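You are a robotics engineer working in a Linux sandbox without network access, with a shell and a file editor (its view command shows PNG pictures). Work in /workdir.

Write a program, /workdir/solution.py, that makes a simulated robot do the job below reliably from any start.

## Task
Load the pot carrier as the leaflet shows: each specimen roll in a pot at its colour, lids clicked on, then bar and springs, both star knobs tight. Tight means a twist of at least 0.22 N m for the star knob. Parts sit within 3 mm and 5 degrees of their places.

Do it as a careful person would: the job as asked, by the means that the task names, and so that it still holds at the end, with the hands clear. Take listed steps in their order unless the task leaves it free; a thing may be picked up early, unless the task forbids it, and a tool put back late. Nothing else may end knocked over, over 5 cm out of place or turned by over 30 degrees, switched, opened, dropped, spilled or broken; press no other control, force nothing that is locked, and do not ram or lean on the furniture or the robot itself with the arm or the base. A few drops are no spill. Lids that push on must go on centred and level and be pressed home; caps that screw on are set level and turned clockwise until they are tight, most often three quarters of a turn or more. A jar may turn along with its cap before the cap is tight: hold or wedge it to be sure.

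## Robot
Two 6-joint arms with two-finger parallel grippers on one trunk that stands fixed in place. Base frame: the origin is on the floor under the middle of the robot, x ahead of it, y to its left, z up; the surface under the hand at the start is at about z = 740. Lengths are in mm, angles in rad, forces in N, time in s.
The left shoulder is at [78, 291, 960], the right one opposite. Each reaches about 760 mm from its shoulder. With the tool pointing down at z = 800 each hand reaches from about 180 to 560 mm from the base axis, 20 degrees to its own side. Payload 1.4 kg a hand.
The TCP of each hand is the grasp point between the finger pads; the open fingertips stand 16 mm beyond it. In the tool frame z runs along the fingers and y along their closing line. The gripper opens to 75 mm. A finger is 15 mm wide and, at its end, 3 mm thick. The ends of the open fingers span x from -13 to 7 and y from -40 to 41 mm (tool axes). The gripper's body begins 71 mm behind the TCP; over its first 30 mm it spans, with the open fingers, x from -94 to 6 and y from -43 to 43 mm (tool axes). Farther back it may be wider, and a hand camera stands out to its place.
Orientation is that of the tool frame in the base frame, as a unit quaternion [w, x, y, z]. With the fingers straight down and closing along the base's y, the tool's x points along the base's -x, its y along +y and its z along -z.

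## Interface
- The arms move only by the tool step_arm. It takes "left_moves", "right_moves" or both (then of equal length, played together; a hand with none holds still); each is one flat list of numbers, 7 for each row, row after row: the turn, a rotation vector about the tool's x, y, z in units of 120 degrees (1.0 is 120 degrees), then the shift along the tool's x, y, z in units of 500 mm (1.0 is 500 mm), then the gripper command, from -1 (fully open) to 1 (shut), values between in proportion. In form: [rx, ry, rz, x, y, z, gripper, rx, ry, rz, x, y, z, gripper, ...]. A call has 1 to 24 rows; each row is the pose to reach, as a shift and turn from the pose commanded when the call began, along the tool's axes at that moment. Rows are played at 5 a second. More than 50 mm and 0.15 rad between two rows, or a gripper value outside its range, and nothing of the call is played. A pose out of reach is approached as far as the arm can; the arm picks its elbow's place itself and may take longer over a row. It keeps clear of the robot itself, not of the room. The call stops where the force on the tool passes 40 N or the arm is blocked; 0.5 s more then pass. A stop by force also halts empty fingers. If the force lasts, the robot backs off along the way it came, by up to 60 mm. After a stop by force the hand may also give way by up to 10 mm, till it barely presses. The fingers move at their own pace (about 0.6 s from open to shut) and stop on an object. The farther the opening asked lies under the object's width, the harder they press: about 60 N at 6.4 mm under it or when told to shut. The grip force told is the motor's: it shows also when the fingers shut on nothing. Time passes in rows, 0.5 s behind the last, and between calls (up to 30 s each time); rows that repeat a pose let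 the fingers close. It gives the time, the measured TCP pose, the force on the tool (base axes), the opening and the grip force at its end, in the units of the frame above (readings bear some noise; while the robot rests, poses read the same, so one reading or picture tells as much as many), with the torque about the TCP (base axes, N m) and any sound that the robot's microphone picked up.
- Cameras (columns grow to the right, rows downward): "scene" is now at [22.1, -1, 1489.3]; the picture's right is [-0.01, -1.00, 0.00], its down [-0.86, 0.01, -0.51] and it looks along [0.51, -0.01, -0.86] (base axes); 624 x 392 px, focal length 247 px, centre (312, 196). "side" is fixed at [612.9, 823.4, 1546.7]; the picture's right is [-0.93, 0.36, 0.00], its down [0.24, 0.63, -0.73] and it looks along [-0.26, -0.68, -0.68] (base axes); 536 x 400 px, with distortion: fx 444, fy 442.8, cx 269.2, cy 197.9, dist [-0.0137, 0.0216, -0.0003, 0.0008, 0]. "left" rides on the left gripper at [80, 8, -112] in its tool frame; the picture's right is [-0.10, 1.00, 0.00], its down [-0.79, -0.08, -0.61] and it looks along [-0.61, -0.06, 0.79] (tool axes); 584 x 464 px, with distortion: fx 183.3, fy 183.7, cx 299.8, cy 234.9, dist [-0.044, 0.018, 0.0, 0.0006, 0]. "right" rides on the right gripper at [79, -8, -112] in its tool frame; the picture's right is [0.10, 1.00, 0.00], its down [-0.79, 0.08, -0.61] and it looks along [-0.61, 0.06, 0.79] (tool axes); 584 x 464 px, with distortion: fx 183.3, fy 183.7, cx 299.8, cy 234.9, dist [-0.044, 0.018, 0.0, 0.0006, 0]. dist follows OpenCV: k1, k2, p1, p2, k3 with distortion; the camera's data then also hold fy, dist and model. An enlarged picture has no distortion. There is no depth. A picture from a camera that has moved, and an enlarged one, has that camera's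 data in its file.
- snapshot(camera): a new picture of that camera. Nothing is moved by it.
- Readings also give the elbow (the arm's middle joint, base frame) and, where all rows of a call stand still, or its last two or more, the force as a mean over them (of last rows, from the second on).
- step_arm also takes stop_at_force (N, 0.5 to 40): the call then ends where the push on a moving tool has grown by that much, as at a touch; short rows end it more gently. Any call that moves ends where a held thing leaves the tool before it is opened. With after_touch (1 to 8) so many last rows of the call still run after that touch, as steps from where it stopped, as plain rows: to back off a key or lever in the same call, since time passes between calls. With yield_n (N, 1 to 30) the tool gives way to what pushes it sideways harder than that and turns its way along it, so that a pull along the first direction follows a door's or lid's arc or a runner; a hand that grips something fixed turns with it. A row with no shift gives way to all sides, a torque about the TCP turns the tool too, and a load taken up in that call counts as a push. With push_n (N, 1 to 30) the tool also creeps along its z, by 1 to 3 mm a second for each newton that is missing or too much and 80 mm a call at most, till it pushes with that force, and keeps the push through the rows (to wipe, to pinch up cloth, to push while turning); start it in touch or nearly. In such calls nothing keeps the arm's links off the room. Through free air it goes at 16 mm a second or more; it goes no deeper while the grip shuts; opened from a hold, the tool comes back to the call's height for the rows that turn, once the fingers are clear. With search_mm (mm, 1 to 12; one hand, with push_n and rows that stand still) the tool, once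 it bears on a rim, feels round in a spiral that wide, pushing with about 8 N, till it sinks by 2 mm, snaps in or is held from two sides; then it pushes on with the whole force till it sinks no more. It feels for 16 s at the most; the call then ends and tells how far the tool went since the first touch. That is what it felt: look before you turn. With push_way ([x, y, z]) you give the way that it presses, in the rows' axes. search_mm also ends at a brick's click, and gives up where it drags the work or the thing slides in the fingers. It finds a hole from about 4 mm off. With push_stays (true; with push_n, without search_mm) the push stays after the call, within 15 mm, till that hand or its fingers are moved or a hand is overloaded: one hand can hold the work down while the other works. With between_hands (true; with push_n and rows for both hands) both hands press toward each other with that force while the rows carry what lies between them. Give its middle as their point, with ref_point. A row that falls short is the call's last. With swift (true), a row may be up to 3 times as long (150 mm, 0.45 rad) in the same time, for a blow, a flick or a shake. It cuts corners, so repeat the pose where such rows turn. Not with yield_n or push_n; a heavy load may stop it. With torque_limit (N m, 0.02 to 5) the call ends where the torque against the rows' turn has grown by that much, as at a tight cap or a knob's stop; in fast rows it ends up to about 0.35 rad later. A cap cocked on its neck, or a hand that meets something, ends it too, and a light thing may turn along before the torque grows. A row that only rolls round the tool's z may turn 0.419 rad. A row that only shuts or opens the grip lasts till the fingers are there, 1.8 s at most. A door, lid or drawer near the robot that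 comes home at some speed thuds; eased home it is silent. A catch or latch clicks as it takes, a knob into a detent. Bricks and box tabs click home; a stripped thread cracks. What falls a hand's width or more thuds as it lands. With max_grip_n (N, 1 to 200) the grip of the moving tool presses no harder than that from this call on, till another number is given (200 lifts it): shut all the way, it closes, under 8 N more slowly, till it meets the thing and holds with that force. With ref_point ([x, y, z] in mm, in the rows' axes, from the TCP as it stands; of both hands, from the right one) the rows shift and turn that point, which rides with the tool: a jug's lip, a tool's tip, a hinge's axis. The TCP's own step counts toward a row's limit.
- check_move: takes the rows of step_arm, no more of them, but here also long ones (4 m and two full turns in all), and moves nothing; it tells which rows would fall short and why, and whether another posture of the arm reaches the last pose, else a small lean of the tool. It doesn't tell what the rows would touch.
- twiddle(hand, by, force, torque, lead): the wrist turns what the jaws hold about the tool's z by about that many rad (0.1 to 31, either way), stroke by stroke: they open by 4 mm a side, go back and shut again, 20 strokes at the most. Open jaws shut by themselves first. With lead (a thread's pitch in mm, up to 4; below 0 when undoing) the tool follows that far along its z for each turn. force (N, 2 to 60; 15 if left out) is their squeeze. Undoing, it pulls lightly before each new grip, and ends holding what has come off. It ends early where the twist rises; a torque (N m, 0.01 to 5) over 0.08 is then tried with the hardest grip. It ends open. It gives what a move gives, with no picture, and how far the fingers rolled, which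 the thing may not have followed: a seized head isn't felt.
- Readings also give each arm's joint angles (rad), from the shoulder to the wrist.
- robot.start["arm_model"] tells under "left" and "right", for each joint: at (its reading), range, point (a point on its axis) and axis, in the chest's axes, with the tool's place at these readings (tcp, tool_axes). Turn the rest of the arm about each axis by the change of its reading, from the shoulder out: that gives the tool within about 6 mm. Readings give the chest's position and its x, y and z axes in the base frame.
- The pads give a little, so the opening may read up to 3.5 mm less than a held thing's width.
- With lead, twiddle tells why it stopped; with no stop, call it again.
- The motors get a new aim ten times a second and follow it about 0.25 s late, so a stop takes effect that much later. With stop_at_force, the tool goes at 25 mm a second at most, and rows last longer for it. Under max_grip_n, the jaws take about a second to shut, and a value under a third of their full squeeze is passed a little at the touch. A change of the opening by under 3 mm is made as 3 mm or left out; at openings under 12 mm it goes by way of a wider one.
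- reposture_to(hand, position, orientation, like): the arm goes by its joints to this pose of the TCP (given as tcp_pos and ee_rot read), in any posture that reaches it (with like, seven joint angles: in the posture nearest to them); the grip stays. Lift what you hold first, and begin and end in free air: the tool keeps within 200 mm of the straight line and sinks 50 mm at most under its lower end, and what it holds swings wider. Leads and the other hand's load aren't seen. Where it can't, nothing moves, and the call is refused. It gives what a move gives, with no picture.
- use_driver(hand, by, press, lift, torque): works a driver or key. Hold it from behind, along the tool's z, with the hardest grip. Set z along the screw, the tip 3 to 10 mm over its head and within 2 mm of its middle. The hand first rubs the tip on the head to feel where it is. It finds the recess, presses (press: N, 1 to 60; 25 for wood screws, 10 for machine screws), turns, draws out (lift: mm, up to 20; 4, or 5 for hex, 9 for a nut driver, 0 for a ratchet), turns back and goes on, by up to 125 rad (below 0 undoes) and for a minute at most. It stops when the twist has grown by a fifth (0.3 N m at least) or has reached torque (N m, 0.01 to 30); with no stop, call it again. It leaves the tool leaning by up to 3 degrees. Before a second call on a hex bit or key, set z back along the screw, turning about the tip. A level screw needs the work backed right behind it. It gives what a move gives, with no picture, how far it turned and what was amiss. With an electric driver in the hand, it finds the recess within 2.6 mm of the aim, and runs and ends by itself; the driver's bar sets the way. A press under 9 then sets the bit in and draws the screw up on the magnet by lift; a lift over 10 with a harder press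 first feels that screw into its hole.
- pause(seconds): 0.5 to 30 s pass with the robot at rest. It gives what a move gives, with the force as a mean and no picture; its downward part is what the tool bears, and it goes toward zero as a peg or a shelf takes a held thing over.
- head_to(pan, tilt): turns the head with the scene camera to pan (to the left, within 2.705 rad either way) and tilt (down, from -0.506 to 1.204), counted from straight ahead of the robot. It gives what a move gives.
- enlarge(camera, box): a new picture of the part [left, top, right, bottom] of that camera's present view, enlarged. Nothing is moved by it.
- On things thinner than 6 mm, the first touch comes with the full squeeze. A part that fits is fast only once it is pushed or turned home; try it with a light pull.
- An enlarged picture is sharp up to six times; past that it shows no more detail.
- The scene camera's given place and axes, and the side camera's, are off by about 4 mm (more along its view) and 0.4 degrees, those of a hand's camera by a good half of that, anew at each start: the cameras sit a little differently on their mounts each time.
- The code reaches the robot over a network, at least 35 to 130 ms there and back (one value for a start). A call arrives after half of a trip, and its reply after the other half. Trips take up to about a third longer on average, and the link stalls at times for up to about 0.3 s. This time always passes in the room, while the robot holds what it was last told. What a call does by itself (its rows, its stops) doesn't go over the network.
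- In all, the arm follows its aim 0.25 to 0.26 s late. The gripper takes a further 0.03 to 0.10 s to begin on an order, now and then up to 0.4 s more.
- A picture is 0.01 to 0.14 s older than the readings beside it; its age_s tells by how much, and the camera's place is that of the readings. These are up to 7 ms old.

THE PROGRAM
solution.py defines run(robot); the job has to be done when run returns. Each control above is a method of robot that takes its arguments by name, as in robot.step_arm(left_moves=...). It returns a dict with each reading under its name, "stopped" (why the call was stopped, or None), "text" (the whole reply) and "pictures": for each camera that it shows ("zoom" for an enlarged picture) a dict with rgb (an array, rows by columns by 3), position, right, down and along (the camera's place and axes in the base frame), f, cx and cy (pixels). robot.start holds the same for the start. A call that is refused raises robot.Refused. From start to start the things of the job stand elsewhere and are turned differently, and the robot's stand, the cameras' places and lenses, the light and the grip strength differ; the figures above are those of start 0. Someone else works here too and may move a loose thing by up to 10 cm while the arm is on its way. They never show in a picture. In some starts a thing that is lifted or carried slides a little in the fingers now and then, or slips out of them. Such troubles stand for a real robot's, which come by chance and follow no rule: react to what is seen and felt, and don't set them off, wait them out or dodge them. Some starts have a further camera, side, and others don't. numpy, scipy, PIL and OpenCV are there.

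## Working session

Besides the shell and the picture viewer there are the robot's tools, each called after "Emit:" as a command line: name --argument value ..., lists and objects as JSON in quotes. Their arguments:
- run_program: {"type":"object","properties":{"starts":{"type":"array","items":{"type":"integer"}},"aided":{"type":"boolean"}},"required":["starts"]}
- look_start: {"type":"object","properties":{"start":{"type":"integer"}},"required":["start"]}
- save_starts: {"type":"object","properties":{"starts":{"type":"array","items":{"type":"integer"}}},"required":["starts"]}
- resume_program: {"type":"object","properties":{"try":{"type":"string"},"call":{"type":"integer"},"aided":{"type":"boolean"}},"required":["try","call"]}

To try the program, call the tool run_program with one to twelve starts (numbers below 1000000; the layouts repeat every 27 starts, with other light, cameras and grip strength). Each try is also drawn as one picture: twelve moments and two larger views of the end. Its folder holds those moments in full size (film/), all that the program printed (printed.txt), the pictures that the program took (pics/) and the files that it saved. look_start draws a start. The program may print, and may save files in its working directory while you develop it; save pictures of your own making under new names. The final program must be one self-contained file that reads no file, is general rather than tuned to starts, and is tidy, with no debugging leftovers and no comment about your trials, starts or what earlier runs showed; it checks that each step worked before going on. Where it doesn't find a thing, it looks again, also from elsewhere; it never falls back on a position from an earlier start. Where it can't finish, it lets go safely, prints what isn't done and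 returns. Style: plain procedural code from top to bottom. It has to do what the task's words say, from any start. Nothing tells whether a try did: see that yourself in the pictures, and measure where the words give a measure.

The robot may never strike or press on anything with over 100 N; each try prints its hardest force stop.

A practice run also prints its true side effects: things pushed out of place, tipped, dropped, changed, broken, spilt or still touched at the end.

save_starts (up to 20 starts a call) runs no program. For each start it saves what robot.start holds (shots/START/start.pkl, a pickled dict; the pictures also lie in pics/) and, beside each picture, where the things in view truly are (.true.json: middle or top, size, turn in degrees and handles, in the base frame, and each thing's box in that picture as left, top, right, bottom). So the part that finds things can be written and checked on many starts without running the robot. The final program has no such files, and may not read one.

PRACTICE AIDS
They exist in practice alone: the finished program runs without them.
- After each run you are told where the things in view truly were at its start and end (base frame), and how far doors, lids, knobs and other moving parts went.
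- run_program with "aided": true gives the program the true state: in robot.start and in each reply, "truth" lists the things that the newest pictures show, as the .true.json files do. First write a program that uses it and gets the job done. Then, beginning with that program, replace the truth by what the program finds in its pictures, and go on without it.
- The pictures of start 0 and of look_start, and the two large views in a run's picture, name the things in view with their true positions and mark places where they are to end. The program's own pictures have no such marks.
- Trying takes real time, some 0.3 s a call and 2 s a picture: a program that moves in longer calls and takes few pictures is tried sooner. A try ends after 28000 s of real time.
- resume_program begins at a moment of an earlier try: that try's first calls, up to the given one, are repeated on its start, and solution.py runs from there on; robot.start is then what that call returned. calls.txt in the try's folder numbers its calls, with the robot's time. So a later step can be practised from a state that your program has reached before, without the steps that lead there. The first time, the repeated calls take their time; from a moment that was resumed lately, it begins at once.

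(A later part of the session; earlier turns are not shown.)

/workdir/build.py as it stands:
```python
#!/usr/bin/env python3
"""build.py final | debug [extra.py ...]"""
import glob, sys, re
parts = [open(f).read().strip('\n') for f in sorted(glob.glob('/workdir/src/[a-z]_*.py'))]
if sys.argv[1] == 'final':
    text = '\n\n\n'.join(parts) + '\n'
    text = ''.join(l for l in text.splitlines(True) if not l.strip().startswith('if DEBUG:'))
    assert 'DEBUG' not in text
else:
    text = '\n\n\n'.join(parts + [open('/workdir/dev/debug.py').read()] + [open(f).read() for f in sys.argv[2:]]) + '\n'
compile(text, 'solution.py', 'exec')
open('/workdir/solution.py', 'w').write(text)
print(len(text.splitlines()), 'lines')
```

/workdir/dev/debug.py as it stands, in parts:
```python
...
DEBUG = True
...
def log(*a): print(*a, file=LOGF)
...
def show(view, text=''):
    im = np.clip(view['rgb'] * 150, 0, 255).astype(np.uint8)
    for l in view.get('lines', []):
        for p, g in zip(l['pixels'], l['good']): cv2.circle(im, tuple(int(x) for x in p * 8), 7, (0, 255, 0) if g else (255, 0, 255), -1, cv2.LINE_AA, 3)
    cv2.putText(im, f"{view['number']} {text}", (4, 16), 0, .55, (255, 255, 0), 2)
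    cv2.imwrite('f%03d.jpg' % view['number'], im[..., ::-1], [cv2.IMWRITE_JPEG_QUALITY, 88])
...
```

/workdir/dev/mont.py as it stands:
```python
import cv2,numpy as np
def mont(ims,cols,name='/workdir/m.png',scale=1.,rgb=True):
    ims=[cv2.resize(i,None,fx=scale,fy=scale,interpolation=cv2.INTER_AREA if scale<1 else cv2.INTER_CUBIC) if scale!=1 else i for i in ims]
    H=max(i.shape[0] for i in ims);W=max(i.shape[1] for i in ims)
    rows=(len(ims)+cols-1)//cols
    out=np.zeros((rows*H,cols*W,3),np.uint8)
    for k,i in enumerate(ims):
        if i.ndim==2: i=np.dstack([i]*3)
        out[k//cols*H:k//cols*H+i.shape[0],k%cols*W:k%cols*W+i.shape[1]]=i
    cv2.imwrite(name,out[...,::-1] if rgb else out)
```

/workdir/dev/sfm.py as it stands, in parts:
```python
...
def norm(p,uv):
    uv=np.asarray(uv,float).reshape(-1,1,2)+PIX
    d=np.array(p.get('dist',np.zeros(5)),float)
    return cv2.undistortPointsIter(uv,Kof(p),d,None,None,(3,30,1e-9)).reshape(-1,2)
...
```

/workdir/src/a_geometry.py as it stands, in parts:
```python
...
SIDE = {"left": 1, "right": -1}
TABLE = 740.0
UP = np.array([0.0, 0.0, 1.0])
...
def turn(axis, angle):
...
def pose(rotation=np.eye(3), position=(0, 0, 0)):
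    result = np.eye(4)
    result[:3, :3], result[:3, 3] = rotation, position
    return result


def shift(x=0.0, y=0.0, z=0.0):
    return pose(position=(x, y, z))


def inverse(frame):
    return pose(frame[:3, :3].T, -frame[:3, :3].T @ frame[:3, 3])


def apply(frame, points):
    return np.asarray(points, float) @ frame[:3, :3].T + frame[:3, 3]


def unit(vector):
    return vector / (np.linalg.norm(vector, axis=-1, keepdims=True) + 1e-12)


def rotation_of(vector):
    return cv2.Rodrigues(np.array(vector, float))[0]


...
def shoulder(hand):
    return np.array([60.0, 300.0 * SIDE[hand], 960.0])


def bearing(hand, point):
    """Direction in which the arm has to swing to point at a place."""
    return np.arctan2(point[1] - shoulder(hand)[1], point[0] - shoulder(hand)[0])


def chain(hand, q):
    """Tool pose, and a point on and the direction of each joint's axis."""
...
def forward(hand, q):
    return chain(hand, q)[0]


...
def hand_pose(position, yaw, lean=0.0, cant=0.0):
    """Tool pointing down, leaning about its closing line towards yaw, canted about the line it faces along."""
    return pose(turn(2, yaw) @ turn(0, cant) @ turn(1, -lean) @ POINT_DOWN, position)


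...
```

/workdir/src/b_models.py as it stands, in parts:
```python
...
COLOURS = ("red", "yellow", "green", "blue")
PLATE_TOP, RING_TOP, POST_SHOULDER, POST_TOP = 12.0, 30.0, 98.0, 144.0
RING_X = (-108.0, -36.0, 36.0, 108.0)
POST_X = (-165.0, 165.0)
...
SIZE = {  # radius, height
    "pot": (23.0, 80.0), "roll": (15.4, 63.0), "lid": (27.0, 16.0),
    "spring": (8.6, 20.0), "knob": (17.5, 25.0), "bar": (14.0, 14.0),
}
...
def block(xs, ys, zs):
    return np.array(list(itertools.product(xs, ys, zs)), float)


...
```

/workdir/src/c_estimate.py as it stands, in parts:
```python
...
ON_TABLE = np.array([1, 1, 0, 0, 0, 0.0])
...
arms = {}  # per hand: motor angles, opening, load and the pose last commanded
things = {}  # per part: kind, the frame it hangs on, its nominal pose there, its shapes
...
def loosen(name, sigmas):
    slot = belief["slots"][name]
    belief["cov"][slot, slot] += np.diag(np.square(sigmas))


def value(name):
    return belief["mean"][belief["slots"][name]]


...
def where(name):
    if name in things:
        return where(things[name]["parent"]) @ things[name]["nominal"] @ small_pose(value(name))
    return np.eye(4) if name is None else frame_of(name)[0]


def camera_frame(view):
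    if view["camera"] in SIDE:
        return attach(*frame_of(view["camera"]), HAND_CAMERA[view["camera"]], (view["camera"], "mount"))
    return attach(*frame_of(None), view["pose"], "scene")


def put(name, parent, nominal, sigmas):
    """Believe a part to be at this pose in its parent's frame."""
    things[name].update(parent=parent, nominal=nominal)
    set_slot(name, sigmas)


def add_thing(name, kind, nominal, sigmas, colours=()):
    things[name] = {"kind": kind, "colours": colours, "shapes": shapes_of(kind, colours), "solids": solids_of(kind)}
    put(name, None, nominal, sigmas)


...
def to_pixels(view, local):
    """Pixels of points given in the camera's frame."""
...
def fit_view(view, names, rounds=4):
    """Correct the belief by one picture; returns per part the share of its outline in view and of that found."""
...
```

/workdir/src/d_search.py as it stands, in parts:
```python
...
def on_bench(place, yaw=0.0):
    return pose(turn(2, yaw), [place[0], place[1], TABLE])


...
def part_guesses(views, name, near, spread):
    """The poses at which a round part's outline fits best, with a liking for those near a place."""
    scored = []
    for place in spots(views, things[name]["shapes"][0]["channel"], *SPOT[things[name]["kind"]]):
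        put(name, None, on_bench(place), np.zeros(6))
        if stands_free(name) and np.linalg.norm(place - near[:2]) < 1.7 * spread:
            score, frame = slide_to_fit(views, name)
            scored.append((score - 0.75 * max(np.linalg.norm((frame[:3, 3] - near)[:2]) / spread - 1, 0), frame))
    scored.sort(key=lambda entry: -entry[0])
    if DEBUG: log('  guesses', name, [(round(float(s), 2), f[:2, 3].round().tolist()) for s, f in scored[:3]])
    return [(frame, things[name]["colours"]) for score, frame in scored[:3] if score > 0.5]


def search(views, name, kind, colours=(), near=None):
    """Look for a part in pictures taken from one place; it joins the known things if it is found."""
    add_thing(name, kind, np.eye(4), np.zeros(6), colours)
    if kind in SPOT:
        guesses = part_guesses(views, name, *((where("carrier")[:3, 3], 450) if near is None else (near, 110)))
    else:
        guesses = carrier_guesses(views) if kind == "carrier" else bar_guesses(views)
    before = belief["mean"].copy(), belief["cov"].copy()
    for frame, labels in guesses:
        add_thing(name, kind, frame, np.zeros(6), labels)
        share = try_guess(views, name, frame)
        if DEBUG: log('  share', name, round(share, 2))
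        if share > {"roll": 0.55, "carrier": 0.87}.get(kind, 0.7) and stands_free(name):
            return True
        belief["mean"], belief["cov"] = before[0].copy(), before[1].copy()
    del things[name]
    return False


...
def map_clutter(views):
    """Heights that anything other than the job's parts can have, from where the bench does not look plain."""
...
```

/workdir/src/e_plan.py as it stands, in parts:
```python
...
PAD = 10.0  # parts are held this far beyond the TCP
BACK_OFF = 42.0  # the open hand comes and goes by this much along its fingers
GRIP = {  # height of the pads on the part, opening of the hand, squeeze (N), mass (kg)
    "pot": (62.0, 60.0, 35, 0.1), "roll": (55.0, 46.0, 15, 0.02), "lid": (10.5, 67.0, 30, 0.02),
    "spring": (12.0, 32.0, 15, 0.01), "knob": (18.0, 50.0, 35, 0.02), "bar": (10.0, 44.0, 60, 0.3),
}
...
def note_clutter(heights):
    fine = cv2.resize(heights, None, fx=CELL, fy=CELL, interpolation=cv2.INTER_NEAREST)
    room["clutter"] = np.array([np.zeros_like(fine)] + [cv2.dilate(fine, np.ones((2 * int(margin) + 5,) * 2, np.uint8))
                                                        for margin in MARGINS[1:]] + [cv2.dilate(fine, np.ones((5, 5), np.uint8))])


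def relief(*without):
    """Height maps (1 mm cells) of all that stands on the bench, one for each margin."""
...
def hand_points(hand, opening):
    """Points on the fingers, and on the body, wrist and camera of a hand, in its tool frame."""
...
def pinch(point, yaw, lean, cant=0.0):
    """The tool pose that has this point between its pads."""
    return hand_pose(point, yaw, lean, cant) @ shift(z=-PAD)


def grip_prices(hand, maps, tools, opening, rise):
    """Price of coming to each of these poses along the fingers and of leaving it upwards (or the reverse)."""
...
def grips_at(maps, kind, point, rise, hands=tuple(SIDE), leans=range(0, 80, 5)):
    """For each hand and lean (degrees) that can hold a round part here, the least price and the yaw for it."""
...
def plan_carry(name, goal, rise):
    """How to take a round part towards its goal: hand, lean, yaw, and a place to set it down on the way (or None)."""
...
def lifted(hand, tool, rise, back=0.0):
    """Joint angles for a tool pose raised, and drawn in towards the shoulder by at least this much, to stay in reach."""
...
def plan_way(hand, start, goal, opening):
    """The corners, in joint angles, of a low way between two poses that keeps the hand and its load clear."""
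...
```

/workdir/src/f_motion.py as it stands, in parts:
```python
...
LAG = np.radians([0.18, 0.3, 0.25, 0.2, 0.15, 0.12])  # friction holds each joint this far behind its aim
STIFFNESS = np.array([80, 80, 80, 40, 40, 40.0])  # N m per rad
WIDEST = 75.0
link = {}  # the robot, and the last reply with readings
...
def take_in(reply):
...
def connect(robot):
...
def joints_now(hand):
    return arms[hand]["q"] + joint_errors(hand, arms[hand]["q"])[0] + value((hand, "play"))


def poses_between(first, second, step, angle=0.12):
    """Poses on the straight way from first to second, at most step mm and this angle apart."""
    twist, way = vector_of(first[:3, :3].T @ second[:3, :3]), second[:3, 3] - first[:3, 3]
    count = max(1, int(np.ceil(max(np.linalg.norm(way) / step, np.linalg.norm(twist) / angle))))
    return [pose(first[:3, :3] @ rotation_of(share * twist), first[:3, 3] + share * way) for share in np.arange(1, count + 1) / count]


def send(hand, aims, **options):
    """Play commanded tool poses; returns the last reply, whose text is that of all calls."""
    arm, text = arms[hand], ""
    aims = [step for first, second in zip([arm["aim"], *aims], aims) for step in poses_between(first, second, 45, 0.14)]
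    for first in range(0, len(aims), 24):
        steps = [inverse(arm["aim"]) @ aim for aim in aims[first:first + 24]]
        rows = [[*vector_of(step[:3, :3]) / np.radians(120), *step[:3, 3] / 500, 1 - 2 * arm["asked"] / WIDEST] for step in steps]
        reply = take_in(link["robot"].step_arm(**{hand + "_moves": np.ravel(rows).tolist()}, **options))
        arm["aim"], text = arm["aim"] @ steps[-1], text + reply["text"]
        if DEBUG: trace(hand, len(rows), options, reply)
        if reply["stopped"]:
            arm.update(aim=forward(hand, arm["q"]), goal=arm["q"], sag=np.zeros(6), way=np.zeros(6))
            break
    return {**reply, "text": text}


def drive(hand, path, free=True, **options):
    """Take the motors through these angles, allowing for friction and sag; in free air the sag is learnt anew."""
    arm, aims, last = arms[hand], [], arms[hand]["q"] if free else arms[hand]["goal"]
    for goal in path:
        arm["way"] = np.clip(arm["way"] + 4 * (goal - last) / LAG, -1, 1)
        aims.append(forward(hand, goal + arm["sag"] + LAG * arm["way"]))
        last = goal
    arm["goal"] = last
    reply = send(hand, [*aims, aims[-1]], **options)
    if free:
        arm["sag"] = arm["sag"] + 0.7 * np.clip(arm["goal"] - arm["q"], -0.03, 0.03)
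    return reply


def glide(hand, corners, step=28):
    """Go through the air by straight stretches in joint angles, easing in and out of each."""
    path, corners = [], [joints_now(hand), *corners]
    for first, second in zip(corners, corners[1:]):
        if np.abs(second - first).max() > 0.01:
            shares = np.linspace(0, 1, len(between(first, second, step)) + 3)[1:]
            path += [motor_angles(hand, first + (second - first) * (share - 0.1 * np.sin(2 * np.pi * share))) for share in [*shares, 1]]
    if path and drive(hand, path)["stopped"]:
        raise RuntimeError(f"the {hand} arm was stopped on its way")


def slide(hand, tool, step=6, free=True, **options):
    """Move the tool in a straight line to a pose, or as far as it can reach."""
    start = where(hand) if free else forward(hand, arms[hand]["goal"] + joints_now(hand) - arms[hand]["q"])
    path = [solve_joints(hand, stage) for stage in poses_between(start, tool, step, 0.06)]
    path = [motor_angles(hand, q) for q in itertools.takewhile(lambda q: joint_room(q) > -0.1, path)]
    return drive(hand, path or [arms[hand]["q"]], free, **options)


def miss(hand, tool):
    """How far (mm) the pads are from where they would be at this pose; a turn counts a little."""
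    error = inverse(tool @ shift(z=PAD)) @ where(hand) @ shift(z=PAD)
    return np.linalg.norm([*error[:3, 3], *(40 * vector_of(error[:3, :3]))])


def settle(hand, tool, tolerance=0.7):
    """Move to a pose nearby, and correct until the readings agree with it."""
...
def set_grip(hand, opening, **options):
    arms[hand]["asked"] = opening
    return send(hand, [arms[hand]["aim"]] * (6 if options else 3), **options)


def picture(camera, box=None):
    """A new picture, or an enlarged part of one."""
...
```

```bash
cd /workdir && python3 - <<'EOF'
s=open('src/f_motion.py').read()
s=s.replace("STIFFNESS = np.array([80, 80, 80, 40, 40, 40.0])","STIFFNESS = np.array([80, 80, 80, 10, 10, 10.0])")
old=s[s.index("def drive("):s.index("def glide(")]
new='''def levers(hand, q):
    """Joint torques per unit of force (N) and of torque (N m) that the pads exert."""
    tool, points, axes = chain(hand, q)
    return np.hstack([np.cross(axes, apply(tool, [0, 0, PAD]) - points) / 1000, axes])


def drive(hand, path, free=True, push=0.0, **options):
    """Take the motors through these angles, pushing down with a force; in free air their sag is learnt anew."""
    arm, aims, last = arms[hand], [], arms[hand]["q"] if free else arms[hand]["goal"]
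    for goal in path:
        arm["way"] = np.clip(arm["way"] + 4 * (goal - last) / LAG, -1, 1)
        give = levers(hand, goal)[:, 2] * (9.81 * arm["load"] - push) / STIFFNESS
        aims.append(forward(hand, goal + arm["sag"] + LAG * arm["way"] + give))
        last = goal
    arm["goal"] = last
    reply = send(hand, [*aims, aims[-1]], **options)
    if free:
        arm["sag"] = arm["sag"] + 0.7 * np.clip(arm["goal"] - arm["q"], -0.06, 0.06)
    return reply


'''
s=s.replace(old,new)
s+='''

def box_around(view, points):
    """The part of a picture, shaped like the whole, that shows these places; None if enlarging would gain little."""
    pixels = to_pixels(view, apply(inverse(camera_frame(view)[0]), points))
    low, high = np.clip(pixels.min(0), 0, view["size"]), np.clip(pixels.max(0), 0, view["size"])
    size = view["size"] * max(np.max((high - low) / view["size"]), 1 / 6)
    corner = np.clip((low + high - size) / 2, 0, view["size"] - size)
    return [*corner, *(corner + size)] if size[0] < 0.75 * view["size"][0] else None


def look(hand, places, radius=38):
    """Fit the known parts to a hand's picture, then to an enlarged one of these places; returns how well each shows."""
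    view = picture(hand)
    support = fit_view(view, list(things))
    if DEBUG: show(view)
    box = box_around(view, np.vstack([block(*[(-radius, radius)] * 3) * 0.7 + place for place in places]))
    if box is not None:
        view = picture(hand, box)
        closer = fit_view(view, list(things))
        if DEBUG: show(view)
        support = {name: closer[name] if closer[name][0] > 0.8 * support[name][0] else support[name] for name in support}
    if DEBUG: log('   look', view['number'], {n: tuple(np.round(s, 2).tolist()) for n, s in support.items() if s[0] > .3 and (s[1] < .6 or min(np.linalg.norm(where(n)[:3, 3] - p) for p in places) < 70)})
    return support


def travel(hand, q):
    """Go to these joint angles by a way that is clear of all that stands on the bench."""
    price, corners = plan_way(hand, joints_now(hand), q, max(arms[hand]["opening"], arms[hand]["asked"]))
    if DEBUG: log('   way', round(price, 2), corners and [forward(hand, c)[:3, 3].round().tolist() for c in corners])
    if corners is None:
        raise RuntimeError(f"the {hand} hand has no clear way")
    glide(hand, corners[1:])
'''
open('src/f_motion.py','w').write(s)
EOF
cat > src/g_survey.py <<'EOF'
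# ----------------------------------------------------------------------------
# Getting to know the bench and the arms
# ----------------------------------------------------------------------------

PARK = np.array([2.1, 0.0, 0.1, -0.1, 0.0, 0.0])
PARTS = {"carrier": ("carrier", ()), "bar": ("bar", ()),
         **{f"{kind} {number + 1}": (kind, ()) for kind, count in (("pot", 4), ("lid", 4), ("spring", 2), ("knob", 2))
            for number in range(count)},
         **{f"{colour} roll": ("roll", (colour,)) for colour in COLOURS}}


def park(hand):
    """Swing an arm out of the way, and out of the head's view."""
    goal, q = PARK * [SIDE[hand], 1, 1, 1, 1, 1], joints_now(hand)
    if np.abs(goal - q).max() < 0.15:
        return
    if room:
        travel(hand, goal)
    else:
        glide(hand, [lifted(hand, where(hand), max(1010 - where(hand)[2, 3], 0)), np.r_[q[0], goal[1:]], goal])


def scene_views(pan):
    """The head's picture of the bench, and six enlarged parts of it."""
    take_in(link["robot"].head_to(pan=float(pan), tilt=0.97))
    whole = picture("scene")
    return [whole] + [picture("scene", np.tile(whole["size"], 2) * [left, top, left + 0.32, top + 0.32])
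                      for left in (0.065, 0.34, 0.615) for top in (0.18, 0.435)]


def shows(support, least=0.55):
    """Whether a part was found where it is believed to be, or was too much hidden to tell."""
    return support[0] < 0.25 or support[1] > least


def survey():
    """Find every part that is not yet known, or no longer lies where it did; look to both sides if need be."""
    for hand in SIDE:
        park(hand)
    ahead = np.arctan2(*where("carrier")[1::-1, 3]) if "carrier" in things else link["reply"]["head pan, tilt"][0]
    last_seen = {}
    for number, pan in enumerate(ahead + np.array([0, 0.5, -0.5, 1.0, -1.0])):
        views = scene_views(pan)
        loose = [name for name in things if things[name]["parent"] is None and name != "carrier"]
        if number == 0 and loose:
            for name in loose:
                loosen(name, ON_TABLE * 1.5 + [0, 0, 0, 0, 0, 0.01 * (name == "bar")])
            supports = [fit_view(view, list(things)) for view in views]
            for name in loose:
                shares = np.array([support[name] for support in supports])
                if shares.prod(1).sum() < 0.5 * max(shares[:, 0].sum(), 0.5):
                    last_seen[name] = where(name)[:3, 3]
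                    del things[name]
        for name, (kind, colours) in PARTS.items():
            if name not in things and (name == "carrier" or "carrier" in things):
                if not (name in last_seen and search(views, name, kind, colours, last_seen[name])):
                    search(views, name, kind, colours)
                if DEBUG: log('  found', name, name in things and where(name)[:2, 3])
        if number == 0 or not room:
            first_views = views
        if "carrier" in things:
            note_clutter(map_clutter(first_views))
        if DEBUG: [(fit_view(v, list(things)), show(v)) for v in views[:1]]
        if all(name in things for name in PARTS):
            return
    raise RuntimeError("cannot find: " + ", ".join(name for name in PARTS if name not in things))


def calibrate(hand):
    """Learn an arm's errors and its camera's mount from pictures of the bench and of its own fingertips."""
    middle = where("carrier")[:3, 3]
    ahead, distance = bearing(hand, middle), np.linalg.norm((middle - shoulder(hand))[:2])
    for swing, share, height, yaw, lean in ((0.3, 0.6, 270, -0.7, 0.15), (0, 0.75, 210, 0, 0.35), (-0.1, 0.8, 200, 0.7, 0.3)):
        direction = ahead + swing * SIDE[hand]
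        place = shoulder(hand) + turn(2, direction) @ [min(share * distance, 440), 0, TABLE + height - shoulder(hand)[2]]
        travel(hand, lifted(hand, hand_pose(place, direction + yaw * SIDE[hand], lean), 0))
        look(hand, [apply(where("carrier"), [x, -40, 20]) for x in POST_X])
    add_thing("fingertips", "fingertips", np.eye(4), np.zeros(6))
    put("fingertips", hand, np.eye(4), [0.1, 0.1, 0.1, 0, 0, 0])
    view = picture(hand)
    view = picture(hand, box_around(view, apply(where(hand), block((-25, 15), (-50, 50), (0, 20)))))
    view["mask"] = np.zeros(view["size"][::-1], np.uint8)
    fit_view(view, ["fingertips"])
    if DEBUG: show(view); log('  calibrated', hand, np.degrees(value((hand, 'offset'))), value((hand, 'mount')))
    del things["fingertips"]
    arms[hand]["calibrated"] = True


def use(hand):
    """Make way for a hand, and calibrate it the first time."""
    park("right" if hand == "left" else "left")
    if "calibrated" not in arms[hand]:
        calibrate(hand)
EOF
cat > src/h_handle.py <<'EOF'
# ----------------------------------------------------------------------------
# Taking a part, and setting it down
# ----------------------------------------------------------------------------


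def middle_of(name):
    return apply(where(name), [0, 0, SIZE[things[name]["kind"]][1] / 2])


def come_over(hand, name, tool_for, opening):
    """Bring the hand above a pose and then to it, looking at the part each time; False if it is not there."""
    use(hand)
    arms[hand]["asked"] = opening
    lowest = apply(tool_for(), hand_points(hand, opening))[:, 2].min()
    travel(hand, lifted(hand, tool_for(), max(TABLE + 100 - lowest, 25)))
    for stage in range(2):
        loosen(name, ON_TABLE * (1.5 if stage == 0 else 0.3))
        support = look(hand, [middle_of(name)], 190 if name == "bar" else 50)
        if not shows(support[name]):
            return False
        if stage == 0:
            slide(hand, tool_for(), 12)
    return True


def take_hold(hand, name, yaw):
    """Note that a part now rides in a hand: midway between the pads, and square to them."""
    tool, kind = where(hand), things[name]["kind"]
    across = tool[:3, 1]
    along = unit(np.cross(across, UP))
    axes = np.array([along, across, np.cross(along, across)]).T
    pads = apply(tool, [0, 0, PAD])
    offset = axes.T @ (where(name)[:3, 3] - pads) * [1, 0, 1]
    put(name, hand, inverse(tool) @ pose(axes, pads + axes @ offset), [0.6, 0.25, 0.6, 0.006, 0.015, 0.005 * (kind == "bar")])
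    arms[hand]["load"] = GRIP[kind][3]


def let_go(hand, name, parent, frame, sigmas):
    """Open the hand, and note where the part is left."""
    arms[hand]["load"] = 0.0
    drive(hand, [arms[hand]["goal"]], free=False)
    set_grip(hand, GRIP[things[name]["kind"]][1])
    put(name, parent, inverse(where(parent)) @ frame, sigmas)


def holds(hand, name):
    return abs(arms[hand]["opening"] - 2 * SIZE[things[name]["kind"]][0] + 1.5) < 5


def pick(hand, name, tool_for):
    """Take a part off the bench; False if it is not where it was, or does not come with the hand."""
    kind = things[name]["kind"]
    if not come_over(hand, name, lambda: tool_for() @ shift(z=-BACK_OFF), GRIP[kind][1]):
        return False
    settle(hand, tool_for() @ shift(z=-BACK_OFF), 2.0)
    slide(hand, tool_for() @ shift(z=-2))
    settle(hand, tool_for(), 1.0)
    if not shows(look(hand, [middle_of(name)])[name], 0.4):
        slide(hand, where(hand) @ shift(z=-BACK_OFF))
        return False
    settle(hand, tool_for(), 1.0)
    set_grip(hand, 0, max_grip_n=GRIP[kind][2])
    lying = where(name)
    take_hold(hand, name, 0)
    if holds(hand, name):
        slide(hand, shift(z=14) @ where(hand), 4)
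        if DEBUG: log('   mass', np.linalg.lstsq(levers(hand, arms[hand]['q'])[:, 2:3] / STIFFNESS[:, None] / LAG[:, None], (arms[hand]['goal'] - arms[hand]['q']) / LAG)[0] / 9.81 + arms[hand]['load'])
    if holds(hand, name):
        return True
    let_go(hand, name, None, on_bench(lying[:3, 3], np.arctan2(lying[1, 0], lying[0, 0])), ON_TABLE * 5)
    slide(hand, where(hand) @ shift(z=-BACK_OFF))
    return False


def carrying(hand, name, frame):
    """The tool pose that puts the held part at a pose."""
    return frame @ inverse(where(name)) @ where(hand)


def best_yaw(hand, name, place, rise):
    """The yaw at which a held round part is best set down at a place."""
    offsets = np.radians(np.arange(-108, 109, 6))
    yaws = bearing(hand, place) + offsets
    tools = [carrying(hand, name, pose(turn(2, yaw + np.pi), place)) for yaw in yaws]
    price = grip_prices(hand, relief(), tools, GRIP[things[name]["kind"]][1], rise) + 0.25 * offsets**2
    if DEBUG: log('   yaw', np.degrees(offsets[price.argmin()]), price.min())
    return yaws[price.argmin()] + np.pi if np.isfinite(price.min()) else None


def hover(hand, name, frame_for, rise):
    """Bring a held part over its place, at this height above it, and line it up by looking."""
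    tool_for = lambda height: carrying(hand, name, shift(z=height) @ frame_for())
    travel(hand, lifted(hand, tool_for(rise), 14))
    for stage in range(3):
        if not holds(hand, name):
            return False
        loosen(name, np.array([0.8, 0.05, 0.8, 0, 0.015, 0]) * (stage == 0))
        look(hand, [middle_of(name), apply(frame_for(), [0, 0, rise])], 45)
        if DEBUG: log('   in hand', value(name)[:3], np.degrees(value(name)[3:]), 'miss', round(miss(hand, tool_for(rise)), 2))
        if stage and miss(hand, tool_for(rise)) < 0.8:
            break
        settle(hand, tool_for(rise))
    return True


def lower(hand, name, frame):
    """Lower a held part to a pose in short steps; returns how far above it the part came to rest."""
    tool = carrying(hand, name, frame)
    heights = np.arange(where(name)[2, 3] - frame[2, 3] - 9, 3, -11)
    for height in [*heights, 0]:
        slide(hand, shift(z=height) @ tool, 3, free=False, push=0.0 if height else 1.5)
        short = where(name)[2, 3] - frame[2, 3]
        if DEBUG: log('   lower', round(height, 1), (where(name) - frame)[:3, 3])
        if short > height + 3.5:
            break
    return short


def withdraw(hand, name):
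    """Draw the open hand back from a part and look at it; returns whether it is where it was left."""
    slide(hand, where(hand) @ shift(z=-BACK_OFF))
    return shows(look(hand, [middle_of(name)], 50)[name], 0.45)
EOF
cat > src/i_job.py <<'EOF'
# ----------------------------------------------------------------------------
# The job
# ----------------------------------------------------------------------------


def loose(kind):
    return [name for name in things if things[name]["kind"] == kind and things[name]["parent"] is None]


def easiest(names):
    """Of several like parts, the one that is easiest to take."""
    def price(name):
        kind = things[name]["kind"]
        return min(grips_at(relief(name), kind, where(name)[:3, 3] + GRIP[kind][0] * UP, 12).values(), default=(np.inf,))[0]
    return min(names, key=price)


def fetch(names, goal, rise):
    """Take one of these round parts in a way that suits its goal; returns the hand, the part and the yaw to set it at."""
    for _ in range(8):
        name = easiest(names)
        kind = things[name]["kind"]
        price, hand, lean, yaw, stop = plan_carry(name, goal, rise)
        if DEBUG: log('fetch', name, where(name)[:2, 3], round(price, 2), hand, lean, yaw and round(np.degrees(yaw - bearing(hand, where(name)[:3, 3]))), stop)
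        if not np.isfinite(price):
            raise RuntimeError(f"the {name} is out of reach")
        if not pick(hand, name, lambda: pinch(where(name)[:3, 3] + GRIP[kind][0] * UP, yaw, np.radians(lean))):
            survey()
        elif stop is None:
            return hand, name, best_yaw(hand, name, goal, rise)
        else:
            frame = pose(turn(2, best_yaw(hand, name, stop, 12)), stop)
            hover(hand, name, lambda: frame, 8)
            lower(hand, name, frame)
            let_go(hand, name, None, on_bench(where(name)[:3, 3]), ON_TABLE * 1.5)
            withdraw(hand, name)
    raise RuntimeError(f"cannot take the {name}")


def seat(parent, point, yaw):
    """An upright pose at a point of another part."""
    return pose(turn(2, yaw), apply(where(parent), point))


def load_pot(x):
    point, rise = [x, 0, PLATE_TOP], RING_TOP - PLATE_TOP + 4
    hand, name, yaw = fetch(loose("pot"), apply(where("carrier"), point), rise)
    hover(hand, name, lambda: seat("carrier", point, yaw), rise)
    short = lower(hand, name, seat("carrier", point, yaw))
    let_go(hand, name, "carrier", seat("carrier", point, yaw), ON_TABLE * 0.6)
    log('placed', name, short, withdraw(hand, name), value(name))
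    return name


def load_roll(pot, colour):
    point, rise = [0, 0, 80 + 8 - GRIP["roll"][0] + 6], 45
    hand, name, yaw = fetch([colour + " roll"], apply(where(pot), point), rise)
    hover(hand, name, lambda: seat(pot, point, yaw), rise)
    short = lower(hand, name, seat(pot, point, yaw))
    let_go(hand, name, pot, seat(pot, [0, 0, 2], yaw), ON_TABLE * 2)
    things[name]["shapes"] = []
    log('placed', name, short, withdraw(hand, pot))


def load_lid(pot):
    point, rise = [0, 0, 70], 15
    hand, name, yaw = fetch(loose("lid"), apply(where(pot), point), rise)
    hover(hand, name, lambda: seat(pot, point, yaw), rise)
    short = lower(hand, name, seat(pot, [0, 0, 76], yaw))
    for push in (3, 6, 10, 14, 18, 22, 26):
        reply = drive(hand, [arms[hand]["goal"]], free=False, push=push)
        log('   push', push, (inverse(where(pot)) @ where(name))[:3, 3], reply[hand + "_wrist_force"])
        if "click" in reply["text"]:
            break
    for push in np.arange(push, 0, -6):
        drive(hand, [arms[hand]["goal"]], free=False, push=push)
    let_go(hand, name, pot, seat(pot, point, yaw), [0.5, 0.5, 2, 0.02, 0.02, 0])
    things[pot]["shapes"] = things[pot]["shapes"][1:]
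    log('placed', name, short, withdraw(hand, name), value(name))


def run(robot):
    connect(robot)
    try:
        survey()
        pots = {x: load_pot(x) for x in RING_X[::-1]}
        for x, colour in zip(RING_X, things["carrier"]["colours"]):
            load_roll(pots[x], colour)
        for x in RING_X:
            load_lid(pots[x])
        for hand in SIDE:
            park(hand)
    except RuntimeError as error:
        print("Not done:", error)
EOF
./build.py debug
```

```text
1504 lines
```

Emit:
run_program --starts '[15]'

```text
start 15: the program crashed; ended at 152 s after 93 calls; force stops 0; side effects: none; picture: runs/012_start15/film.png
truly, at the start (base frame, mm): small test pot middle [300.0, 382.0, 780.0], turned -134.0 degrees; red specimen roll middle [260.0, 303.0, 772.0], turned -47.0 degrees; small test pot middle [413.0, 288.0, 780.0], turned -37.0 degrees; yellow specimen roll middle [403.0, 411.0, 772.0], turned 98.0 degrees; small test pot middle [521.0, 466.0, 780.0], turned 129.0 degrees; green specimen roll middle [318.0, 299.0, 772.0], turned 83.0 degrees; small test pot middle [522.0, 212.0, 780.0], turned -52.0 degrees; blue specimen roll middle [266.0, 502.0, 772.0], turned 118.0 degrees; clamp bar middle [338.0, 31.0, 747.0], turned -96.0 degrees; clamp spring middle [209.0, -165.0, 750.0], turned -72.0 degrees; clamp spring middle [312.0, -389.0, 750.0], turned 120.0 degrees; test pot lid middle [424.0, -172.0, 748.0], turned -25.0 degrees; test pot lid middle [411.0, -305.0, 748.0], turned 37.0 degrees; test pot lid middle [549.0, -142.0, 748.0], turned -105.0 degrees; test pot lid middle [517.0, -294.0, 748.0], turned -94.0 degrees; star knob middle [257.0, -256.0, 752.0], turned 79.0 degrees
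truly, at the end (base frame, mm): small test pot middle [450.0, -57.0, 792.0], turned 70.0 degrees; red specimen roll middle [260.0, 303.0, 772.0], turned -47.0 degrees; small test pot middle [413.0, 288.0, 780.0], turned -37.0 degrees; yellow specimen roll middle [403.0, 411.0, 772.0], turned 98.0 degrees; small test pot middle [521.0, 466.0, 780.0], turned 129.0 degrees; green specimen roll middle [318.0, 299.0, 772.0], turned 83.0 degrees; small test pot middle [522.0, 212.0, 780.0], turned -52.0 degrees; blue specimen roll middle [266.0, 502.0, 772.0], turned 118.0 degrees; clamp bar middle [338.0, 31.0, 747.0], turned -96.0 degrees; clamp spring middle [209.0, -165.0, 750.0], turned -72.0 degrees; clamp spring middle [312.0, -389.0, 750.0], turned 120.0 degrees; test pot lid middle [424.0, -172.0, 748.0], turned -25.0 degrees; test pot lid middle [411.0, -305.0, 748.0], turned 37.0 degrees; test pot lid middle [549.0, -142.0, 748.0], turned -105.0 degrees; test pot lid middle [517.0, -294.0, 748.0], turned -94.0 degrees; star knob middle [257.0, -256.0, 752.0], turned 79.0 degrees
Traceback (most recent call last):
  File "solution.py", line 1468, in run
    pots = {x: load_pot(x) for x in RING_X[::-1]}
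               ~~~~~~~~^^^
  File "solution.py", line 1429, in load_pot
    hand, name, yaw = fetch(loose("pot"), apply(where("carrier"), point), rise)
                      ~~~~~^^^^^^^^^^^^^^^^^^^^^^^^^^^^^^^^^^^^^^^^^^^^^^^^^^^^
  File "solution.py", line 1409, in fetch
    if not pick(hand, name, lambda: pinch(where(name)[:3, 3] + GRIP[kind][0] * UP, yaw, np.radians(lean))):
           ~~~~^^^^^^^^^^^^^^^^^^^^^^^^^^^^^^^^^^^^^^^^^^^^^^^^^^^^^^^^^^^^^^^^^^^^^^^^^^^^^^^^^^^^^^^^^^^
  File "solution.py", line 1313, in pick
    settle(hand, tool_for() @ shift(z=-BACK_OFF), 2.0)
    ~~~~~~^^^^^^^^^^^^^^^^^^^^^^^^^^^^^^^^^^^^^^^^^^^^
  File "solution.py", line 1108, in settle
    slide(hand, tool)
    ~~~~~^^^^^^^^^^^^
  File "solution.py", line 1094, in slide
    return drive(hand, path or [arms[hand]["q"]], free, **options)
  File "solution.py", line 1072, in drive
    reply = send(hand, [*aims, aims[-1]], **options)
  File "solution.py", line 1048, in send
    reply = take_in(link["robot"].step_arm(**{hand + "_moves": np.ravel(rows).tolist()}, **options))
                    ~~~~~~~~~~~~~~~~~~~~~~^^^^^^^^^^^^^^^^^^^^^^^^^^^^^^^^^^^^^^^^^^^^^^^^^^^^^^^^^
Refused: -3.020442860382191 is not a number from -3 to 3
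```

```bash
cd /workdir && tail -n +38 runs/012_start15/log.txt | cut -c1-260; cat > dev/fv.py <<'EOF'
import sys,glob,cv2
sys.path.insert(0,'/workdir/dev')
from mont import mont
d=sorted(glob.glob(f'/workdir/runs/{sys.argv[1]}*'))[0]
ims=[cv2.imread(f'{d}/f{n:03d}.jpg') for n in eval(sys.argv[2])]
mont([i for i in ims if i is not None],int(sys.argv[3]) if len(sys.argv)>3 else 3,rgb=False,scale=float(sys.argv[4]) if len(sys.argv)>4 else .75)
EOF
ls runs/012_start15/f*.jpg | wc -l
```

```text
  guesses knob 2 [(0.9, [255.0, -261.0]), (0.79, [317.0, 291.0]), (0.77, [849.0, 172.0])]
  share knob 2 1.0
  found knob 2 [ 255.21 -260.76]
  guesses red roll [(0.91, [264.0, 298.0]), (0.59, [410.0, 408.0]), (0.34, [440.0, -561.0])]
  share red roll 0.93
  found red roll [264.7  298.55]
  guesses yellow roll [(0.99, [408.0, 405.0]), (0.97, [408.0, 405.0]), (0.37, [466.0, -597.0])]
  share yellow roll 1.0
  found yellow roll [407.37 404.16]
  guesses green roll [(0.78, [321.0, 294.0]), (0.48, [448.0, -499.0]), (0.39, [467.0, -528.0])]
  share green roll 0.86
  found green roll [321.04 293.87]
  guesses blue roll [(0.92, [272.0, 497.0]), (0.91, [272.0, 497.0]), (0.31, [397.0, -489.0])]
  share blue roll 1.0
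  found blue roll [271.97 496.29]
fetch pot 4 [305.2  376.29] 0.45 left 25 24 None
   way 0.5 [[-56.0, 494.0, 1019.0], [-56.0, 494.0, 1019.0], [330.0, 222.0, 1010.0], [330.0, 222.0, 1010.0]]
   look 9 {'lid 3': (0.38, 1.0)}
   way 0.47 [[340.0, 210.0, 1014.0], [340.0, 210.0, 1014.0], [354.0, 107.0, 950.0], [354.0, 107.0, 950.0]]
   look 11 {'lid 3': (0.91, 0.78)}
   way 0.47 [[353.0, 107.0, 947.0], [353.0, 107.0, 947.0], [351.0, 64.0, 940.0], [351.0, 64.0, 940.0]]
   look 13 {'lid 3': (1.0, 0.74)}
  calibrated left [-2.21 -1.44  0.36 -3.26  1.74  1.57] [ 1.01 -2.11  5.1  -0.01 -0.   -0.  ]
   way 0.44 [[348.0, 61.0, 943.0], [348.0, 61.0, 943.0], [293.0, 361.0, 874.0], [293.0, 361.0, 874.0]]
   look 17 {'pot 4': (1.0, 0.98)}
   look 19 {'pot 4': (1.0, 0.98)}
   settle 1 1.29
   settle 2 0.75
   look 21 {'carrier': (1.0, 0.59), 'pot 4': (1.0, 0.78)}
   settle 2 0.79
   call 43 t 82.4 left 6 {'max_grip_n': 35} F [1.4, 0.7, 2.7] M [0.02, 0.05, 0.0] w 45.6 32.2 None []
   mass [0.34]
   yaw 108.0 4.1253836476700725
   way 0.48 [[310.0, 375.0, 825.0], [310.0, 375.0, 951.0], [412.0, -20.0, 951.0], [449.0, -54.0, 858.0]]
   look 23 {'pot 4': (0.8, 0.92)}
   in hand [0.2  0.22 1.26] [ 0.01 -1.06  0.  ] miss 15.22
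   settle 6 14.36
   look 25 {'carrier': (0.79, 0.13), 'pot 4': (0.74, 0.86), 'lid 1': (1.0, 0.0), 'lid 4': (1.0, 0.0), 'spring 1': (0.56, 0.0), 'spring 2': (1.0, 0.0)}
   in hand [0.23 0.26 1.32] [ 0.04 -1.14  0.  ] miss 15.41
   settle 6 2.86
   look 27 {'pot 4': (0.81, 0.91), 'spring 2': (1.0, 0.46)}
   in hand [0.43 0.23 1.36] [ 0.02 -1.28  0.  ] miss 1.8
   settle 6 1.59
   lower 11.7 [ 3.6  -2.88 12.68]
   lower 0 [ 3.66 -3.08  3.25]
   look 29 {'pot 4': (0.99, 0.82)}
placed pot 4 3.2472102374202905 True [-0.03  1.29  0.    0.   -0.    0.  ]
fetch pot 1 [425.55 281.13] 0.16 left 15 12 None
   way 1.21 [[461.0, -66.0, 836.0], [417.0, -25.0, 944.0], [412.0, 279.0, 944.0], [412.0, 279.0, 877.0]]
   look 31 {'pot 1': (1.0, 0.98)}
   look 33 {'pot 1': (1.0, 0.97)}
26
```

```bash
cd /workdir && python3 - <<'EOF'
s=open('src/f_motion.py').read()
s=s.replace('''arm["aim"], text = arm["aim"] @ steps[-1], text + reply["text"]''','''arm["aim"], text = aims[first:first + 24][-1], text + reply["text"]''')
s=s.replace('''    return [pose(first[:3, :3] @ rotation_of(share * twist), first[:3, 3] + share * way) for share in np.arange(1, count + 1) / count]''','''    return [pose(second[:3, :3] @ rotation_of(-left * twist), second[:3, 3] - left * way) for left in np.arange(count)[::-1] / count]''')
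open('src/f_motion.py','w').write(s)
s=open('src/h_handle.py').read()
s=s.replace("turn(2, yaw + np.pi)","turn(2, yaw)").replace("yaws[price.argmin()] + np.pi if","yaws[price.argmin()] if")
open('src/h_handle.py','w').write(s)
s=open('src/d_search.py').read()
s=s.replace("    if DEBUG: log('  guesses'","    if DEBUG: VERBOSE and log('  guesses'").replace("if DEBUG: log('  share'","if DEBUG: VERBOSE and log('  share'")
open('src/d_search.py','w').write(s)
s=open('src/g_survey.py').read()
s=s.replace("if DEBUG: log('  found', name, name in things and where(name)[:2, 3])","if DEBUG: (VERBOSE or name in last_seen or name not in things) and log('  found', name, name in things and where(name)[:2, 3], last_seen.get(name))")
open('src/g_survey.py','w').write(s)
EOF
echo "VERBOSE = False" >> dev/debug.py; echo "VERBOSE=False" >> dev/lib.py; ./build.py debug
```

```text
1505 lines
```

Emit:
run_program --starts '[15]'

```text
start 15: the program ran to its end; ended at 808 s after 566 calls; force stops 0; side effects: none; picture: runs/013_start15/film.png
truly, at the start (base frame, mm): small test pot middle [300.0, 382.0, 780.0], turned -134.0 degrees; red specimen roll middle [260.0, 303.0, 772.0], turned -47.0 degrees; small test pot middle [413.0, 288.0, 780.0], turned -37.0 degrees; yellow specimen roll middle [403.0, 411.0, 772.0], turned 98.0 degrees; small test pot middle [521.0, 466.0, 780.0], turned 129.0 degrees; green specimen roll middle [318.0, 299.0, 772.0], turned 83.0 degrees; small test pot middle [522.0, 212.0, 780.0], turned -52.0 degrees; blue specimen roll middle [266.0, 502.0, 772.0], turned 118.0 degrees; clamp bar middle [338.0, 31.0, 747.0], turned -96.0 degrees; clamp spring middle [209.0, -165.0, 750.0], turned -72.0 degrees; clamp spring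 middle [312.0, -389.0, 750.0], turned 120.0 degrees; test pot lid middle [424.0, -172.0, 748.0], turned -25.0 degrees; test pot lid middle [411.0, -305.0, 748.0], turned 37.0 degrees; test pot lid middle [549.0, -142.0, 748.0], turned -105.0 degrees; test pot lid middle [517.0, -294.0, 748.0], turned -94.0 degrees; star knob middle [257.0, -256.0, 752.0], turned 79.0 degrees
truly, at the end (base frame, mm): small test pot middle [449.0, -58.0, 792.0], turned 110.0 degrees; red specimen roll middle [449.0, 158.0, 788.0], turned -80.0 degrees; small test pot middle [449.0, 14.0, 792.0], turned -107.0 degrees; yellow specimen roll middle [448.0, 84.0, 788.0], turned 52.0 degrees; small test pot middle [449.0, 86.0, 792.0], turned 46.0 degrees; green specimen roll middle [446.0, 17.0, 788.0], turned 47.0 degrees; small test pot middle [450.0, 158.0, 792.0], turned -39.0 degrees; blue specimen roll middle [446.0, -59.0, 788.0], turned 58.0 degrees; clamp bar middle [338.0, 31.0, 747.0], turned -96.0 degrees; clamp spring middle [209.0, -165.0, 750.0], turned -72.0 degrees; clamp spring middle [312.0, -389.0, 750.0], turned 120.0 degrees; test pot lid middle [449.0, -58.0, 831.0], turned 110.0 degrees; test pot lid middle [449.0, 86.0, 831.0], turned 82.0 degrees; test pot lid middle [449.0, 14.0, 831.0], turned -78.0 degrees; test pot lid middle [450.0, 158.0, 831.0], turned -46.0 degrees; star knob middle [257.0, -256.0, 752.0], turned 79.0 degrees
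```

```bash
cd /workdir
grep -v '^   way' runs/013_start15/log.txt | cut -c1-200 | sed -n '1,75p'
```

```text
fetch pot 4 [305.16 376.33] 0.45 left 25 24 None
   look 9 {'lid 3': (0.38, 1.0)}
   look 11 {'lid 3': (0.91, 0.82)}
   look 13 {'lid 3': (1.0, 0.78)}
  calibrated left [-2.23 -1.32  0.24 -3.17  1.72  1.6 ] [ 0.99 -2.25  5.03 -0.01 -0.   -0.  ]
   look 17 {'pot 4': (1.0, 0.99)}
   look 19 {'pot 4': (1.0, 0.98)}
   settle 1 1.73
   settle 2 1.17
   look 21 {'carrier': (1.0, 0.56), 'pot 4': (1.0, 0.81)}
   settle 4 0.39
   call 45 t 85.4 left 6 {'max_grip_n': 35} F [-1.0, 0.1, 0.1] M [0.03, 0.01, 0.0] w 45.6 32.6 None []
   mass [0.15]
   yaw -36.0 0.09869604401089357
   look 23 {'pot 4': (0.75, 1.0)}
   in hand [ 0.13 -0.05  1.49] [-0.2  -0.68  0.  ] miss 15.84
   settle 3 0.68
   look 25 {'pot 4': (0.76, 1.0)}
   in hand [ 0.01 -0.05  1.7 ] [-0.2  -0.77  0.  ] miss 0.78
   lower 13.0 [ 0.96 -0.53 17.76]
   look 27 {'pot 4': (1.0, 0.95)}
placed pot 4 17.76028177585033 True [-0.02  0.16  0.    0.    0.    0.  ]
fetch pot 1 [425.74 281.06] 0.16 left 15 12 None
   look 29 {'pot 1': (1.0, 0.96)}
   look 31 {'pot 1': (1.0, 0.98)}
   settle 1 0.53
   settle 1 0.33
   look 33 {'pot 1': (1.0, 0.89)}
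   settle 0 0.88
   call 75 t 133.1 left 6 {'max_grip_n': 35} F [-0.2, 0.8, 1.2] M [0.0, -0.04, 0.04] w 45.6 32.6 None []
   mass [0.19]
   yaw -24.000000000000004 0.04386490844928604
   look 35 {'carrier': (1.0, 0.98), 'pot 1': (0.76, 1.0)}
   in hand [ 0.04 -0.    1.77] [-0.11 -0.93  0.  ] miss 17.62
   settle 2 0.79
   look 37 {'carrier': (1.0, 0.97), 'pot 1': (0.76, 1.0)}
   in hand [-0.29  0.01  1.93] [-0.13 -0.85  0.  ] miss 0.72
   lower 13.0 [-0.85  0.53 11.2 ]
   lower 0 [-0.71  0.73  1.98]
   look 39 {'carrier': (1.0, 0.98), 'pot 1': (1.0, 0.98)}
placed pot 1 1.9836352568745497 True [-0.42 -0.4   0.    0.    0.    0.  ]
fetch pot 2 [537.54 455.99] 0.21 left 15 0 None
   look 41 {'pot 2': (1.0, 0.93)}
   look 43 {'pot 2': (1.0, 0.81)}
   settle 0 0.85
   settle 2 1.18
   look 45 {'pot 2': (1.0, 1.0)}
   settle 6 0.39
   call 112 t 187.8 left 6 {'max_grip_n': 35} F [0.5, -0.2, 0.5] M [-0.04, 0.02, 0.02] w 45.6 32.4 None []
   mass [0.19]
   yaw -36.0 0.09869604401089357
   look 47 {'carrier': (0.96, 1.0), 'pot 2': (0.76, 0.96)}
   in hand [0.33 0.21 1.13] [ 0.1  -0.79  0.  ] miss 15.1
   settle 4 0.96
   look 49 {'carrier': (0.93, 1.0), 'pot 2': (0.77, 0.96)}
   in hand [0.31 0.3  1.2 ] [ 0.18 -0.82  0.  ] miss 1.41
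   settle 5 0.44
   look 51 {'carrier': (0.92, 1.0), 'pot 2': (0.76, 0.96)}
   in hand [0.33 0.35 1.21] [ 0.23 -0.85  0.  ] miss 1.23
   settle 1 0.5
   lower 13.3 [ 0.91  0.8  13.09]
   lower 0 [-0.29  2.38  2.25]
   look 53 {'carrier': (0.88, 1.0), 'pot 2': (1.0, 0.97)}
placed pot 2 2.250797194225356 True [-0.86  0.18  0.    0.    0.    0.  ]
fetch pot 3 [533.81 202.88] 1.05 left 15 -72 None
   look 55 {'pot 3': (1.0, 0.95)}
   look 57 {'pot 3': (1.0, 0.96)}
   settle 0 0.78
   settle 5 0.45
   look 59 {'pot 3': (1.0, 1.0)}
   settle 0 0.7
   call 154 t 240.7 left 6 {'max_grip_n': 35} F [-0.6, -0.6, -0.3] M [-0.05, 0.01, 0.05] w 45.3 32.6 None []
   mass [0.15]
   yaw -48.00000000000001 0.17545963379714416
   look 61 {'pot 3': (0.74, 0.91)}
```

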